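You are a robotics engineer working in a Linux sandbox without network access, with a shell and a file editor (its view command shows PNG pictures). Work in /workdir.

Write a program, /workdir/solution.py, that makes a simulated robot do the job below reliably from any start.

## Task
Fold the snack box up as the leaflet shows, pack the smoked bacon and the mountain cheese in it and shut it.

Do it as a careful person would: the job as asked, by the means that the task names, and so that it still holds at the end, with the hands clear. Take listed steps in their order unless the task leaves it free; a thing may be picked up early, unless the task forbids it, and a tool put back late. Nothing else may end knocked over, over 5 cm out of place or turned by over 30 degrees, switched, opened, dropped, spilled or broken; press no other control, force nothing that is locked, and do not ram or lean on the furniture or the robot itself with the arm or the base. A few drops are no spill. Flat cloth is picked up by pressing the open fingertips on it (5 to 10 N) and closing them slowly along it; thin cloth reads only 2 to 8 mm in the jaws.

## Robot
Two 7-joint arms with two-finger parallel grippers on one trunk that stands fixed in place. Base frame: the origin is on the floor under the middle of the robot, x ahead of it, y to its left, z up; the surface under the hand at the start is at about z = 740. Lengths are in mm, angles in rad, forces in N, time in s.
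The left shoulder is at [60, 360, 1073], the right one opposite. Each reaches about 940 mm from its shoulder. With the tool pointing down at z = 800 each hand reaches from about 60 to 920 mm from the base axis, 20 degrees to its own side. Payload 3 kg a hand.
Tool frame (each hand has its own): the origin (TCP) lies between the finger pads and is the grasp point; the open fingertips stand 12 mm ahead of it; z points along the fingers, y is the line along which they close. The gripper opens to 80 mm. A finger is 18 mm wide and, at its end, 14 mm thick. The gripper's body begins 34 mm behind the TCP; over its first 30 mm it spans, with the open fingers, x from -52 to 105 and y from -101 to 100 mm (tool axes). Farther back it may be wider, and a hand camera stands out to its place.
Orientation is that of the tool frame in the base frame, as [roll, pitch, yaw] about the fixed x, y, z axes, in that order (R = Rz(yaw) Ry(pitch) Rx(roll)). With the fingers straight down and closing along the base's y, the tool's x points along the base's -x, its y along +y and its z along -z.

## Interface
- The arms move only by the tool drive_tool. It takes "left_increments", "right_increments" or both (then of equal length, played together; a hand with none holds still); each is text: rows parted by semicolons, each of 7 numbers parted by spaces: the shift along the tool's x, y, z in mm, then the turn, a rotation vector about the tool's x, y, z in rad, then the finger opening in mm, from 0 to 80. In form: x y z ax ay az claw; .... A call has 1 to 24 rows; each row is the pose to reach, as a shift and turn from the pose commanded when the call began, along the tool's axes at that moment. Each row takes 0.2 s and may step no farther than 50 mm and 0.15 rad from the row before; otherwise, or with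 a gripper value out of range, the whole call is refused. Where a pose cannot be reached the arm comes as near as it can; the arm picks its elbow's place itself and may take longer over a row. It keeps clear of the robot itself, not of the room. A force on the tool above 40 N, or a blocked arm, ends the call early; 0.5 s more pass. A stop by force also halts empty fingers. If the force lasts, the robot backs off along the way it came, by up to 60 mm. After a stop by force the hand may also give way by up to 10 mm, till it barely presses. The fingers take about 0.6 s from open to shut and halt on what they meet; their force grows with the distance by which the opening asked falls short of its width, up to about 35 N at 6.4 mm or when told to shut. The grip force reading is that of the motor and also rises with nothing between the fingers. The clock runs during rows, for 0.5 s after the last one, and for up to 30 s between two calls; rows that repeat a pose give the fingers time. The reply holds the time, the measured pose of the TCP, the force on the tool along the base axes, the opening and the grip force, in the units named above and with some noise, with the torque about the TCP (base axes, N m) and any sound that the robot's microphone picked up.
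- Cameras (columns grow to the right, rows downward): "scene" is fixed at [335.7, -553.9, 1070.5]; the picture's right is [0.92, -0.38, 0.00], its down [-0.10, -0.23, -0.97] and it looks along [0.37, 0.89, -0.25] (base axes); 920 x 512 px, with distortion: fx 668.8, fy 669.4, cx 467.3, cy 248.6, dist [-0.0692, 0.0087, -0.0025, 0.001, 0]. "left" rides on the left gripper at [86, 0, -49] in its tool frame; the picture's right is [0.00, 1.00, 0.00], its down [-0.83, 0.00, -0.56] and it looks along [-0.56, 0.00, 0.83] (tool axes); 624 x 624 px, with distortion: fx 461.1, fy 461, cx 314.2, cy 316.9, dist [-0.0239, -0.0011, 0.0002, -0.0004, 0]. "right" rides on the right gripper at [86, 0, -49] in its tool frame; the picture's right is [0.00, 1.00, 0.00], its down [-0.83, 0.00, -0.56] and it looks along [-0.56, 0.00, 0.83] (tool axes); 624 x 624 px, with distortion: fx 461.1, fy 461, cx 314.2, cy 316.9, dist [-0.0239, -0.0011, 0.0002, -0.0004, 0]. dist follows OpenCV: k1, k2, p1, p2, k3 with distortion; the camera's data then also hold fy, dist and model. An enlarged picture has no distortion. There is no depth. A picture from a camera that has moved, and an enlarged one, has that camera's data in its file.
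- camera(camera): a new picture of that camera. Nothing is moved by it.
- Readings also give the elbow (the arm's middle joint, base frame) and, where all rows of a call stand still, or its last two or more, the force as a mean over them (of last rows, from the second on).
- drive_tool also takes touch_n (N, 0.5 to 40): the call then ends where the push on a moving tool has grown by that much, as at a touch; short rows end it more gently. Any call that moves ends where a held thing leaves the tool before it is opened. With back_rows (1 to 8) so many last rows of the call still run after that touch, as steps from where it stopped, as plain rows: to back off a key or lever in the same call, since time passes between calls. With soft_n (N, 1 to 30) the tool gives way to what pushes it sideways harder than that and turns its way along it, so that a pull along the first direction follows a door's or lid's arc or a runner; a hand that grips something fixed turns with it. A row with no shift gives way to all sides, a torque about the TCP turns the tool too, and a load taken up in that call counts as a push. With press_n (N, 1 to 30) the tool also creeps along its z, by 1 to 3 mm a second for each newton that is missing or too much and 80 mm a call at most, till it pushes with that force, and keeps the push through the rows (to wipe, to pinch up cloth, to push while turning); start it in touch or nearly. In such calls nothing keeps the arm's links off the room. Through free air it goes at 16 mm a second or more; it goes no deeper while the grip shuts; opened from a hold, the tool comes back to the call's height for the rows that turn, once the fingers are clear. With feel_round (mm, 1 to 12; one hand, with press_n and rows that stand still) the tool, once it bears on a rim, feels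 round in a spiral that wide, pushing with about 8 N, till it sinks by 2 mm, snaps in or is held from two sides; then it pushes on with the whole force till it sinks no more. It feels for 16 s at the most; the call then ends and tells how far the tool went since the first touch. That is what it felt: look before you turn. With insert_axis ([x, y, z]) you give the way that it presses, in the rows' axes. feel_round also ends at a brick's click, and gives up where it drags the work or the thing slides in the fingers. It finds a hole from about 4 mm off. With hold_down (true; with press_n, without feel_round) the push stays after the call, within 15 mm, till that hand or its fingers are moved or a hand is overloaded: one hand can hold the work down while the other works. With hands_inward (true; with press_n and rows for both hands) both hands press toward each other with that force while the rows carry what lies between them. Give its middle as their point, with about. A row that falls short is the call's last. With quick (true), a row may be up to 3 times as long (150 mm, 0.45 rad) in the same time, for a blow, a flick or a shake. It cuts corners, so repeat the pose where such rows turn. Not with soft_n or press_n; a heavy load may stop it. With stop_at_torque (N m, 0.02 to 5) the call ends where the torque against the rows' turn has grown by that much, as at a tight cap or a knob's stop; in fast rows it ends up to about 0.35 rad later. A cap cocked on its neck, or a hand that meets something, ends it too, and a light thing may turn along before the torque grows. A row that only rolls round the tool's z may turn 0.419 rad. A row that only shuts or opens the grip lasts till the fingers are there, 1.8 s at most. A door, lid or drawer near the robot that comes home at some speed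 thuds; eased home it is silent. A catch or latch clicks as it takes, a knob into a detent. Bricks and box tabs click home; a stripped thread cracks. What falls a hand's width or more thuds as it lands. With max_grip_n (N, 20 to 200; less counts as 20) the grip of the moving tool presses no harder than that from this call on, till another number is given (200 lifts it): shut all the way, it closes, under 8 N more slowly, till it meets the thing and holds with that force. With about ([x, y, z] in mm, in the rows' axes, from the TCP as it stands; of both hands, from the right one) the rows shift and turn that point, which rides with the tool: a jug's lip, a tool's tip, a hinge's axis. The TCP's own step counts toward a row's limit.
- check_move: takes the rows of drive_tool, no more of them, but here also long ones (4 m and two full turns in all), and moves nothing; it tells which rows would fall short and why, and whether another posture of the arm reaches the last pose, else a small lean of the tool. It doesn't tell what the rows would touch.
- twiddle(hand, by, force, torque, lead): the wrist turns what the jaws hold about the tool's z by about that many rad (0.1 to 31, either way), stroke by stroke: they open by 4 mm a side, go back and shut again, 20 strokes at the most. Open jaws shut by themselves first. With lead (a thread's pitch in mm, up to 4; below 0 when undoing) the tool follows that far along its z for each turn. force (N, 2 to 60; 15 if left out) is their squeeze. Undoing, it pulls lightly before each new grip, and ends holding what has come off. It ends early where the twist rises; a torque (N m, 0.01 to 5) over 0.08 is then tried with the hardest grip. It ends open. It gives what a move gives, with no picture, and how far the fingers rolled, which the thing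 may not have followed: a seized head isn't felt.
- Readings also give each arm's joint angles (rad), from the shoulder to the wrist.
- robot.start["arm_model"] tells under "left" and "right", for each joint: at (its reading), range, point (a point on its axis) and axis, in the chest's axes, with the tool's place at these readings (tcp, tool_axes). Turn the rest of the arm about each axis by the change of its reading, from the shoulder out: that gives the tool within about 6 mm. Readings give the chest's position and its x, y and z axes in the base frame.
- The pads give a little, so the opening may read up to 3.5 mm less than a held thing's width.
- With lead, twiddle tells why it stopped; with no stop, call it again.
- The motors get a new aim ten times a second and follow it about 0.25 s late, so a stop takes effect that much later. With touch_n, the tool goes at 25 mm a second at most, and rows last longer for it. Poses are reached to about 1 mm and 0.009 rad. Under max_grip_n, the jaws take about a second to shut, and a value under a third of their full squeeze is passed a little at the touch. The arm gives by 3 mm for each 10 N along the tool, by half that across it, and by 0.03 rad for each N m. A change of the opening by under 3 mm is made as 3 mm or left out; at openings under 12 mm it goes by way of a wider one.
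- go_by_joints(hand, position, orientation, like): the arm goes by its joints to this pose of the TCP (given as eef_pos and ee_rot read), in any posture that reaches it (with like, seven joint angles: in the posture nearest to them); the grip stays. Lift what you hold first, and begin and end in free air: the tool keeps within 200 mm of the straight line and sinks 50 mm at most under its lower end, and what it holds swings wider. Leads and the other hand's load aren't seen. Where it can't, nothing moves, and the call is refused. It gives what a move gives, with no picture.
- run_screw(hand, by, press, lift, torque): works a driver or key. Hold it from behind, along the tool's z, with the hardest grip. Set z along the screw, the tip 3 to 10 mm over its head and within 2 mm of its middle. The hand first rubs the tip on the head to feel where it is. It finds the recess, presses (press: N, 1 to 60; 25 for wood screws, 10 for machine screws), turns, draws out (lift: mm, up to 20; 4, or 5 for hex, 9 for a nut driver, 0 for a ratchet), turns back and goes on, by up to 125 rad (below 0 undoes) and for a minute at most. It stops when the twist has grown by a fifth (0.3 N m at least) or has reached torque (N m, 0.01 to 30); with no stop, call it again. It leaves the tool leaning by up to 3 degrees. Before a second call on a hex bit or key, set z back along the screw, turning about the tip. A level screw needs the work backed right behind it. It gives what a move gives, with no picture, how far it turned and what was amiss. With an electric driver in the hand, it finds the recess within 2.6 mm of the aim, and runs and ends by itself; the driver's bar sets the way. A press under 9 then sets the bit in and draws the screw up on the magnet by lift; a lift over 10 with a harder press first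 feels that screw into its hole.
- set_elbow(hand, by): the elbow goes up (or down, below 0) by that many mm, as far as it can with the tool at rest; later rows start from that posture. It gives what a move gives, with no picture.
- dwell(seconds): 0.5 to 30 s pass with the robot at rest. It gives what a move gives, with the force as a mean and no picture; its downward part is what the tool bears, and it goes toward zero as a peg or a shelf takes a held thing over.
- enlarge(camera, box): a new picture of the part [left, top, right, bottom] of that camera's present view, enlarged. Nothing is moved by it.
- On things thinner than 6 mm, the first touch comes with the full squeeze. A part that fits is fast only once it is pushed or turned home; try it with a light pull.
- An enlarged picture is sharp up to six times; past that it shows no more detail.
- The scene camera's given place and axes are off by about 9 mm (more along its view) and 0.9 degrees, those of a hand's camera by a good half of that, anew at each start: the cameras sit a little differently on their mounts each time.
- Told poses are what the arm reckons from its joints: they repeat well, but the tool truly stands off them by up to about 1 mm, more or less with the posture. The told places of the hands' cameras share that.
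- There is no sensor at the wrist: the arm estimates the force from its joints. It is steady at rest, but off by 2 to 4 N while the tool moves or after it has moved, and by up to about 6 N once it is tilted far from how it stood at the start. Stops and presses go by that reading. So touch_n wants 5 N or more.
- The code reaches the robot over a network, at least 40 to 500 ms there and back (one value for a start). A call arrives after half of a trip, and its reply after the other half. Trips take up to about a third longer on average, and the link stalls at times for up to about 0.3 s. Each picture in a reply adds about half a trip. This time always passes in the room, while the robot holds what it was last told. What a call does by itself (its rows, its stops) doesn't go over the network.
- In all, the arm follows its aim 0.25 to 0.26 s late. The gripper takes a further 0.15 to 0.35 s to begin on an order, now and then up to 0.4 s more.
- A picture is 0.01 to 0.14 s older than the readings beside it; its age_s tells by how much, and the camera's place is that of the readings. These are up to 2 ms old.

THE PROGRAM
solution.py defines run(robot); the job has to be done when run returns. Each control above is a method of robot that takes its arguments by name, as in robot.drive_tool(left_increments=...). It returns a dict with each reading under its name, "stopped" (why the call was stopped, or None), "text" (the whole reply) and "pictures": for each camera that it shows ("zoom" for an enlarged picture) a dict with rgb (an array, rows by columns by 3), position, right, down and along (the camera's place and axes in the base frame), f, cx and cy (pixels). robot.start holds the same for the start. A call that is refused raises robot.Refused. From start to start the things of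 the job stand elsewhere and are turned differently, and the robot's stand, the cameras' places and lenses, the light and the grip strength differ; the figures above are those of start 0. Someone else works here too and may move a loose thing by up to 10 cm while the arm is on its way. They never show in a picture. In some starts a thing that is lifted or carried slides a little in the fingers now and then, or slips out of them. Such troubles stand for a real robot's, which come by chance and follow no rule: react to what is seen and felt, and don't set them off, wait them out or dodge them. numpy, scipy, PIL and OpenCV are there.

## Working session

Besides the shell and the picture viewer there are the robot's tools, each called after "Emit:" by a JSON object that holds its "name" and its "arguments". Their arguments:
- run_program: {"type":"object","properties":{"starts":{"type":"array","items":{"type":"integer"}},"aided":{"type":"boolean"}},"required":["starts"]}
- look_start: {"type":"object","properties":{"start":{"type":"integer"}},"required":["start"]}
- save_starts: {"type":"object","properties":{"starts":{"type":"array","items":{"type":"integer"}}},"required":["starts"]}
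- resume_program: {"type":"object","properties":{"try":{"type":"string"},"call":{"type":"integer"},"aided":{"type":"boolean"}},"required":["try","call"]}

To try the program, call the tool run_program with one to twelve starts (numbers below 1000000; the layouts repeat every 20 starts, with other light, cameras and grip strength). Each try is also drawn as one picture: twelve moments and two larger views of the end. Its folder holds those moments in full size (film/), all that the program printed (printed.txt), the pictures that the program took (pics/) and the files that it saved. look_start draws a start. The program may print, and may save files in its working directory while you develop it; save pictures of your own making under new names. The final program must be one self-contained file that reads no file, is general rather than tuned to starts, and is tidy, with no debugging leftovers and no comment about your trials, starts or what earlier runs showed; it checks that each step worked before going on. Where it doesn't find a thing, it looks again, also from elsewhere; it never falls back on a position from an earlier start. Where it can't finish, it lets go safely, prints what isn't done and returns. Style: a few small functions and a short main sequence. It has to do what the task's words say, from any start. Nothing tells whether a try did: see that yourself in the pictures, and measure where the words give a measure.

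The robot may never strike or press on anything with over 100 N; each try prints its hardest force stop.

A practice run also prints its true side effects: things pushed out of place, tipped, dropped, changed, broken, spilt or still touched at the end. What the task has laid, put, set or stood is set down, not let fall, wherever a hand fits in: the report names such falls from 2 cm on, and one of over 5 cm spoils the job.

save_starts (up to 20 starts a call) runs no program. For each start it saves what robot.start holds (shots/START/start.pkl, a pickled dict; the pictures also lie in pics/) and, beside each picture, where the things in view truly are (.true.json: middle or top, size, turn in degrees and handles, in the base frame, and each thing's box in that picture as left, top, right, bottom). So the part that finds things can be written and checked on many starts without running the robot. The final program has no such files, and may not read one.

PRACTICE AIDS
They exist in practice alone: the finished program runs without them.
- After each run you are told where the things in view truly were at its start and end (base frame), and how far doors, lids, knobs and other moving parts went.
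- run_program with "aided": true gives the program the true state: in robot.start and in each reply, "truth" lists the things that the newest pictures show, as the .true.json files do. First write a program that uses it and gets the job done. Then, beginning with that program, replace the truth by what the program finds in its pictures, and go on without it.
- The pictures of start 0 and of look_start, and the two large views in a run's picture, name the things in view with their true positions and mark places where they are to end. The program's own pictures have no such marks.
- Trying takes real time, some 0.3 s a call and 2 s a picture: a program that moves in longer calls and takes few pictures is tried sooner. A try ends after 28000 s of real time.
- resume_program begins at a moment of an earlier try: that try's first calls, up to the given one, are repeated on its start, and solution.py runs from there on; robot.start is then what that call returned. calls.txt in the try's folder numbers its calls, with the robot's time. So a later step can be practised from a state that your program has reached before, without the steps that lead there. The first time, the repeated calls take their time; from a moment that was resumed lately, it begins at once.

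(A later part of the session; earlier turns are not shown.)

```bash
cd /workdir && cat dev/lib.py && cat dev/e2.py && ls . runs shots/0 shots/0/pics
```

```text
import numpy as np, cv2
from scipy.spatial.transform import Rotation as Rot, Slerp
np.set_printoptions(precision=1, suppress=True, linewidth=200)
A = np.array
def unit(v): v=A(v,float); return v/np.linalg.norm(v)
def rot(axis,deg): return Rot.from_rotvec(unit(axis)*np.radians(deg)).as_matrix()
def pose(p,R):
    T=np.eye(4); T[:3,:3]=R; T[:3,3]=p; return T
def axes(z,y):
    z=unit(z); y=A(y,float); y=unit(y-z*(y@z)); return np.c_[np.cross(y,z),y,z]
def inv(T): return np.linalg.inv(T)
def at(T,p): return A(p,float)@T[:3,:3].T+T[:3,3]
def between(T0,T1,s):
    w=Rot.from_matrix(T0[:3,:3].T@T1[:3,:3]).as_rotvec()
    return pose(T0[:3,3]*(1-s)+T1[:3,3]*s, T0[:3,:3]@Rot.from_rotvec(w*s).as_matrix())
def gap(T0,T1):
    return np.linalg.norm(T0[:3,3]-T1[:3,3]), Rot.from_matrix(T0[:3,:3].T@T1[:3,:3]).magnitude()
class Rig:
    def __init__(s,robot):
        s.robot=robot; s.r=robot.start; s.cmd={}; s.grip={}
        for h in ('left','right'): s.cmd[h]=s.meas(h); s.grip[h]=min(80.,max(0.,s.r[h+'_grip_width']))
    def meas(s,h): return pose(s.r[h+'_eef_pos'],Rot.from_euler('xyz',s.r[h+'_ee_rot']).as_matrix())
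    def force(s,h): return A(s.r[h+'_contact_force'])
    def sync(s,h): s.cmd[h]=s.meas(h)
    def rows(s,h,way,step,turn):
        out=[]; T=s.cmd[h]; g=s.grip[h]
        for w in way:
            T1,g1=w if isinstance(w,tuple) else (w,g)
            if T1 is None: T1=T
            d,a=gap(T,T1); n=max(1,int(np.ceil(max(d/step,a/turn)-1e-6)))
            out+=[(between(T,T1,(k+1)/n),g+(g1-g)*(k+1)/n) for k in range(n)]
            T,g=T1,g1
        return out
    def check(s,**kw):
        args={}
        for h,way in kw.items():
            Ti=inv(s.cmd[h]); args[h+'_increments']='; '.join(' '.join('%.4f'%v for v in [*(Ti@T)[:3,3],*Rot.from_matrix((Ti@T)[:3,:3]).as_rotvec(),s.grip[h]]) for T in way)
        return s.robot.check_move(**args)
    def move(s,step=40,turn=.14,verbose=True,**kw):
        R={h:s.rows(h,kw.pop(h),step,turn) for h in ('left','right') if h in kw}
        n=max(map(len,R.values()))
        for r in R.values(): r+=[r[-1]]*(n-len(r))
        for k in range(0,n,24):
            args={}
            for h,r in R.items():
                Ti=inv(s.cmd[h]); t=[]
                for T,g in r[k:k+24]:
                    D=Ti@T; t.append(' '.join('%.4f'%v for v in [*D[:3,3],*Rot.from_matrix(D[:3,:3]).as_rotvec(),g]))
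                args[h+'_increments']='; '.join(t)
            s.r=s.robot.drive_tool(**args,**kw)
            for h,r in R.items(): s.cmd[h],s.grip[h]=r[k:k+24][-1]
            if verbose:
                for h in R:
                    d,a=gap(s.cmd[h],s.meas(h))
                    print('  t%.1f %s err'%(s.r['t'],h[0]),s.meas(h)[:3,3]-s.cmd[h][:3,3],'%.3f F'%a,s.force(h),'w',s.r[h+'_grip_width'],(s.r['stopped'] or '')[:60])
            odd=[l for l in s.r['text'].split('\n') if not l.startswith(('t:','left_','right_','chest','left joints allow','right joints allow','stopped','stops so far'))]
            if odd: print('  !!',odd)
            if any('out of reach' in l or 'short' in l for l in odd): raise Exception('short')
            if s.r['stopped']:
                for h in R: s.sync(h)
                return False
        return True
def truth(r): return {t['name'].replace('snack box ',''):t for t in r.get('truth',[])}
def box_from_truth(T):
    b=T['snack box']; y=np.radians(b['yaw'])
    return pose([b['centre'][0],b['centre'][1],740],rot([0,0,1],b['yaw']))
def angles(r): return {n:t['now'] for n,t in truth(r).items() if 'now' in t}
def run(robot):
    g=Rig(robot); B=box_from_truth(truth(robot.start))
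    def tip(p,z=[0,0,-1],y=[0,1,0]): 
        R=axes(z,y); return B@pose(A(p,float)-R@[0,0,12],R)
    def st(tag,pic=False):
        r=robot.camera(camera='scene') if pic else g.r
        T=truth(r); print(tag,{k:v for k,v in angles(r).items() if abs(v)>.5},T.get('snack box',{}).get('centre'),T.get('snack box',{}).get('yaw'),g.force('left'),g.force('right'))
    q=dict(verbose=False)
    zl=[0,0,-1]
    L=lambda u,z: tip([u-14,15,z],zl,y=[1,0,0])
    zr=[0,np.sin(.6),-np.cos(.6)]; H=lambda z: tip([40,-35,z],zr,[1,0,0])
    g.move(right=[(H(100),70),H(20)],left=[(L(-150,100),0),L(-150,15)],**q)
    g.move(right=[H(7),H(-7)],step=3,left=[L(-146,-.3)]); 
    g.move(left=[L(-123,-.3)]+[L(-91.5+16+a*.03-48*np.cos(np.radians(a)),-.3+48*np.sin(np.radians(a))) for a in range(5,61,5)],step=6,**q); st('60')
    g.move(left=[L(-150,25)],step=8,**q); st('free')
    for amax,hold in ((75,0),(90,0),(90,20),(105,0),(120,0),(135,0),(150,0),(165,0)):
        B=box_from_truth(truth(g.r)); a0=angles(g.r)['left side']
        def P(a):
            t=np.radians(a)
            if a<=90: return L(-91.5-48*np.cos(t)-1.5*np.sin(t),max(2,48*np.sin(t)-8))
            return L(-91.5-40*np.cos(t)-1.5*np.sin(t),1.5+39*np.sin(t)-1.5*np.cos(t))
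        way=[P(a) for a in np.arange(a0-15,amax+1,5)]+[P(amax)]
        g.move(left=way+[None],step=10,**q); st('to %d'%amax,amax==135)
        if hold: g.r=robot.dwell(seconds=hold); st('held')
        g.move(left=[P(a) for a in np.arange(amax,amax-65,-8)],step=10,**q); st('free')
        if amax==105: zl=[0,-.2,-1]
    g.r=robot.dwell(seconds=30); st('30s')
.:
dev
geo.py
mont.py
pics
runs
shots
solution.py
start0
tab.py
view
vis.py

runs:
002_start17
003_start6
004_start6
005_start6
006_start6
007_start6
008_start6
009_start6
010_start6
011_start6
012_start6
013_start6

shots/0:
pics
start.pkl

shots/0/pics:
000_left.json
000_left.png
000_left.true.json
000_right.json
000_right.png
000_right.true.json
000_scene.json
000_scene.png
000_scene.true.json
```

View /workdir/start0/pics/000_scene.png

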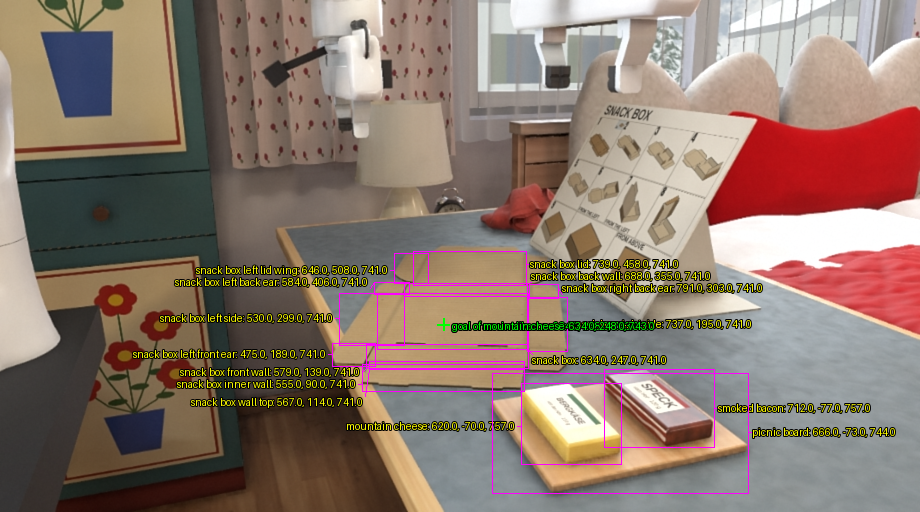

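```bash
cd /workdir && ls -la view pics runs/002_start17 runs/002_start17/pics; cat vis.py mont.py tab.py geo.py; cat shots/0/pics/000_scene.true.json | head -c 3500
```

```text
pics:
total 8
drwxr-xr-x 2 agent agent 4096 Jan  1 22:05 .
drwxr-xr-x 8 agent agent 4096 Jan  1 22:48 ..

runs/002_start17:
total 848
drwxr-xr-x  4 agent agent   4096 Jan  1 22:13 .
drwxr-xr-x 14 agent agent   4096 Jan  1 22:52 ..
-rw-r--r--  1 agent agent    112 Jan  1  1970 calls.txt
drwxr-xr-x  2 agent agent   4096 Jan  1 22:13 film
-rw-r--r--  1 agent agent 839226 Jan  1  1970 film.png
drwxr-xr-x  2 agent agent   4096 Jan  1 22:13 pics
-rw-r--r--  1 agent agent     46 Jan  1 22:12 printed.txt
-rw-r--r--  1 agent agent    478 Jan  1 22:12 solution.py

runs/002_start17/pics:
total 5336
drwxr-xr-x 2 agent agent   4096 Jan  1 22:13 .
drwxr-xr-x 4 agent agent   4096 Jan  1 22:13 ..
-rw-r--r-- 1 agent agent    273 Jan  1  1970 000_left.json
-rw-r--r-- 1 agent agent 436618 Jan  1  1970 000_left.png
-rw-r--r-- 1 agent agent    276 Jan  1  1970 000_right.json
-rw-r--r-- 1 agent agent 414970 Jan  1  1970 000_right.png
-rw-r--r-- 1 agent agent    274 Jan  1  1970 000_scene.json
-rw-r--r-- 1 agent agent 606576 Jan  1  1970 000_scene.png
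-rw-r--r-- 1 agent agent    197 Jan  1  1970 001_zoom.json
-rw-r--r-- 1 agent agent 605808 Jan  1  1970 001_zoom.png
-rw-r--r-- 1 agent agent    198 Jan  1  1970 002_zoom.json
-rw-r--r-- 1 agent agent 564700 Jan  1  1970 002_zoom.png
-rw-r--r-- 1 agent agent    198 Jan  1  1970 003_zoom.json
-rw-r--r-- 1 agent agent 565492 Jan  1  1970 003_zoom.png
-rw-r--r-- 1 agent agent    198 Jan  1  1970 004_zoom.json
-rw-r--r-- 1 agent agent 550634 Jan  1  1970 004_zoom.png
-rw-r--r-- 1 agent agent    198 Jan  1  1970 005_zoom.json
-rw-r--r-- 1 agent agent 577457 Jan  1  1970 005_zoom.png
-rw-r--r-- 1 agent agent    198 Jan  1  1970 006_zoom.json
-rw-r--r-- 1 agent agent 526842 Jan  1  1970 006_zoom.png
-rw-r--r-- 1 agent agent    198 Jan  1  1970 007_zoom.json
-rw-r--r-- 1 agent agent 547448 Jan  1  1970 007_zoom.png

view:
total 14712
drwxr-xr-x 2 agent agent    4096 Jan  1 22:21 .
drwxr-xr-x 8 agent agent    4096 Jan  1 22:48 ..
-rw-r--r-- 1 agent agent 3310001 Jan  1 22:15 leaf.png
-rw-r--r-- 1 agent agent 1207898 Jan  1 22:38 m.png
-rw-r--r-- 1 agent agent  934347 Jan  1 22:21 m2.png
-rw-r--r-- 1 agent agent 3571152 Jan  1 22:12 scenes0.png
-rw-r--r-- 1 agent agent 3592913 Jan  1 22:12 scenes1.png
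-rw-r--r-- 1 agent agent 2427909 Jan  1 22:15 tops.png
import cv2,numpy as np,json
def load(f):
    p=json.load(open(f[:-4]+'.json')); p={k:(np.array(v) if isinstance(v,list) else v) for k,v in p.items()}; p['rgb']=cv2.imread(f)[...,::-1]; return p
def proj(p,P):
    Q=(P-p['position'])@np.array([p['right'],p['down'],p['along']]).T
    a=Q[...,0]/Q[...,2]; b=Q[...,1]/Q[...,2]; k=p.get('dist',np.zeros(5)); r=a*a+b*b; g=1+k[0]*r+k[1]*r*r
    u=p['f']*(a*g+2*k[2]*a*b+k[3]*(r+2*a*a))+p['cx']; v=p.get('fy',p['f'])*(b*g+k[2]*(r+2*b*b)+2*k[3]*a*b)+p['cy']
    u=np.where((Q[...,2]<5)|(r>2),-1,u)
    return np.stack([u,v],-1)
def plane(p,o,e1,e2,r1,r2,s,grid=10):
    a=np.arange(r1[0],r1[1],s); b=np.arange(r2[0],r2[1],s)
    P=np.array(o,float)+a[None,:,None]*np.array(e1)+b[:,None,None]*np.array(e2)
    uv=proj(p,P).astype('f4'); im=cv2.remap(np.ascontiguousarray(p['rgb'][...,::-1]),uv[...,0],uv[...,1],cv2.INTER_CUBIC)
    if grid:
        ov=im.copy()
        for x in np.arange(np.ceil(r1[0]/grid)*grid,r1[1],grid):
            c=int(round((x-r1[0])/s)); cv2.line(ov,(c,0),(c,im.shape[0]),(255,255,255),1)
            if x%(2*grid)==0: cv2.putText(im,'%d'%x,(c-10,12),0,.4,(0,255,0),1)
        for y in np.arange(np.ceil(r2[0]/grid)*grid,r2[1],grid):
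            c=int(round((y-r2[0])/s)); cv2.line(ov,(0,c),(im.shape[1],c),(255,255,255),1)
            if y%(2*grid)==0: cv2.putText(im,'%d'%y,(0,c+4),0,.4,(0,255,0),1)
        im=cv2.addWeighted(im,.8,ov,.2,0)
    return im
import sys,cv2,numpy as np
def mont(files,cols,w,out):
    I=[cv2.imread(f) for f in files]; h=max(int(i.shape[0]*w/i.shape[1]) for i in I); O=[]
    for f,i in zip(files,I):
        o=np.zeros((h,w,3),'u1'); r=cv2.resize(i,(w,int(i.shape[0]*w/i.shape[1])),interpolation=cv2.INTER_AREA); o[:r.shape[0]]=r
        cv2.putText(o,f.split('/')[-1][:-4],(4,16),0,.55,(0,255,0),2); O.append(o)
    while len(O)%cols: O.append(np.zeros_like(O[0]))
    cv2.imwrite(out,np.vstack([np.hstack(O[k:k+cols]) for k in range(0,len(O),cols)]))
if __name__=='__main__': mont(sys.argv[3:],int(sys.argv[1]),int(sys.argv[2]),'/workdir/view/m.png')
import json,glob,pickle,numpy as np
for i in range(20):
    T={}
    for c in ['scene','left','right']:
        for t in json.load(open(f'shots/{i}/pics/000_{c}.true.json'))['things']: T[t['name']]=t
    s=pickle.load(open(f'shots/{i}/start.pkl','rb'))
    b=T['snack box']
    print(i,'box',b['centre'],b['size'],b['yaw'],'| bacon',T['smoked bacon']['centre'],T['smoked bacon']['size'],T['smoked bacon']['yaw'],'| cheese',T['mountain cheese']['centre'],T['mountain cheese']['size'],T['mountain cheese']['yaw'], 'L',s['left_eef_pos'],'R',s['right_eef_pos'])
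    if i==0: names=set(T)
    if set(T)-names: print(set(T)-names, [T[n] for n in set(T)-names]); names|=set(T)
import json,glob,pickle,numpy as np,collections
np.set_printoptions(precision=1,suppress=True,linewidth=200)
A=collections.defaultdict(list)
for i in range(20):
    T={}
    for c in ['scene','left','right']:
        for t in json.load(open(f'shots/{i}/pics/000_{c}.true.json'))['things']: T[t['name']]=t
    b=T['snack box']; c=np.array(b['centre'])
    try: far=[T[n] for n in ['snack box lid','snack box back wall'] if n in T][0]; near=[T[n] for n in ['snack box inner wall','snack box front wall'] if n in T][0]
    except: continue
    d=np.array(far['centre'])-near['centre']; y=np.arctan2(d[1],d[0])-np.pi/2
    R=np.array([[np.cos(y),-np.sin(y),0],[np.sin(y),np.cos(y),0],[0,0,1]])
    for n,t in T.items():
        if 'pivot' in t:
            A[n].append(np.r_[(np.array(t['centre'])-c)@R,(np.array(t['pivot'])-c)@R,np.array(t['axis'])@R,(np.array(t.get('handles',[c])[0])-c)@R])
        if n=='snack box inside': A[n].append((np.array(t['top'])-c)@R)
for n,a in A.items(): print(n,len(a),np.mean(a,0),np.std(a,0).max().round(1))
{"time_s": 0.0, "things": [{"name": "snack box", "centre": [634.0, 247.0, 741.0], "size": [183.0, 193.0, 3.0], "yaw": -27.0, "tilt": 0, "foot_top_z": [740.0, 743.0], "box": [377, 293, 528, 349]}, {"name": "smoked bacon", "centre": [712.0, -77.0, 757.0], "size": [115.0, 50.0, 19.0], "yaw": -94.0, "tilt": 0, "foot_top_z": [748.0, 767.0], "box": [604, 369, 714, 447]}, {"name": "snack box inside", "top": [634.0, 248.0, 743.0], "size": [156.0, 156.0], "yaw": -27.0}, {"name": "mountain cheese", "centre": [620.0, -70.0, 757.0], "size": [105.0, 52.0, 19.0], "yaw": -94.0, "tilt": 0, "foot_top_z": [748.0, 767.0], "box": [521, 383, 621, 464]}, {"name":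 "snack box left side", "centre": [530.0, 299.0, 741.0], "moves": "turns", "axis": [0.45, 0.89, 0.0], "pivot": [552.0, 288.0, 741.0], "now": 0.0, "shut_open": [90.0, 0.0], "box": [339, 293, 404, 345]}, {"name": "snack box left back ear", "centre": [584.0, 406.0, 741.0], "handles": [[602.0, 420.0, 741.0]], "moves": "turns", "axis": [0.89, -0.45, 0.0], "pivot": [571.0, 382.0, 741.0], "now": 0.0, "shut_open": [90.0, 0.0], "box": [374, 282, 409, 294]}, {"name": "snack box left front ear", "centre": [475.0, 189.0, 741.0], "handles": [[474.0, 164.0, 741.0]], "moves": "turns", "axis": [-0.89, 0.45, 0.0], "pivot": [488.0, 216.0, 741.0], "now": -0.0, "shut_open": [90.0, 0.0], "box": [332, 343, 375, 366]}, {"name": "snack box back wall", "centre": [688.0, 355.0, 741.0], "moves": "turns", "axis": [0.89, -0.45, 0.0], "pivot": [677.0, 333.0, 741.0], "now": -0.0, "shut_open": [90.0, 0.0], "box": [404, 283, 527, 296]}, {"name": "snack box front wall", "centre": [579.0, 139.0, 741.0], "moves": "turns", "axis": [-0.89, 0.45, 0.0], "pivot": [590.0, 160.0, 741.0], "now": -0.0, "shut_open": [90.0, 0.0], "box": [366, 344, 528, 368]}, {"name": "picnic board", "centre": [666.0, -73.0, 744.0], "size": [150.0, 190.0, 8.0], "yaw": -94.0, "tilt": 0, "foot_top_z": [740.0, 748.0], "box": [492, 373, 748, 493]}, {"name": "snack box left lid wing", "centre": [646.0, 508.0, 741.0], "handles": [[639.0, 524.0, 741.0]], "moves": "turns", "axis": [0.45, 0.89, 0.0], "pivot": [662.0, 497.0, 741.0], "now": 0.0, "shut_open": [90.0, 0.0], "box": [394, 253, 428, 283]}, {"name": "snack box wall top", "centre": [567.0, 114.0, 741.0], "moves": "turns", "axis": [-0.89, 0.45, 0.0], "pivot": [569.0, 118.0, 741.0], "now": -0.0, "shut_open": [90.0, 0.0], "box": [369, 361, 524, 369]}, {"name": "snack box inner wall", "centre":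 [555.0, 90.0, 741.0], "handles": [[548.0, 76.0, 741.0]], "moves": "turns", "axis": [-0.89, 0.45, 0.0], "pivot": [566.0, 111.0, 741.0], "now": 0.0, "shut_open": [90.0, 0.0], "box": [362, 364, 524, 391]}, {"name": "snack box lid", "centre": [739.0, 458.0, 741.0], "moves": "turns", "axis": [0.89, -0.45, 0.0], "pivot": [698.0, 376.0, 741.0], "now": 0.0, "shut_open": [90.0, 0.0], "box": [413, 251, 526, 285]}, {"name": "snack box right side", "centre": [737.0, 195.0, 741.0], "moves": "turns", "axis": [-0.45, -0.89, 0.0], "pivot": [715.0, 206.0, 741.0], "now": 0.0, "shut_open": [90.0, 0.0], "box": [527, 297, 567, 351]}, {"name": "snack box right back ear", "centre": [791.0, 303.0, 741.0], "handles": [[796.0, 323.0, 741.0]], "moves": "turns", "axis": [0.89, -0.45, 0.0], "pivot": [779.0, 278.0, 741.0], "now": 0.0, "shut_open": [90.0, 0.0], "box": [529, 284, 558, 298]}]}
```

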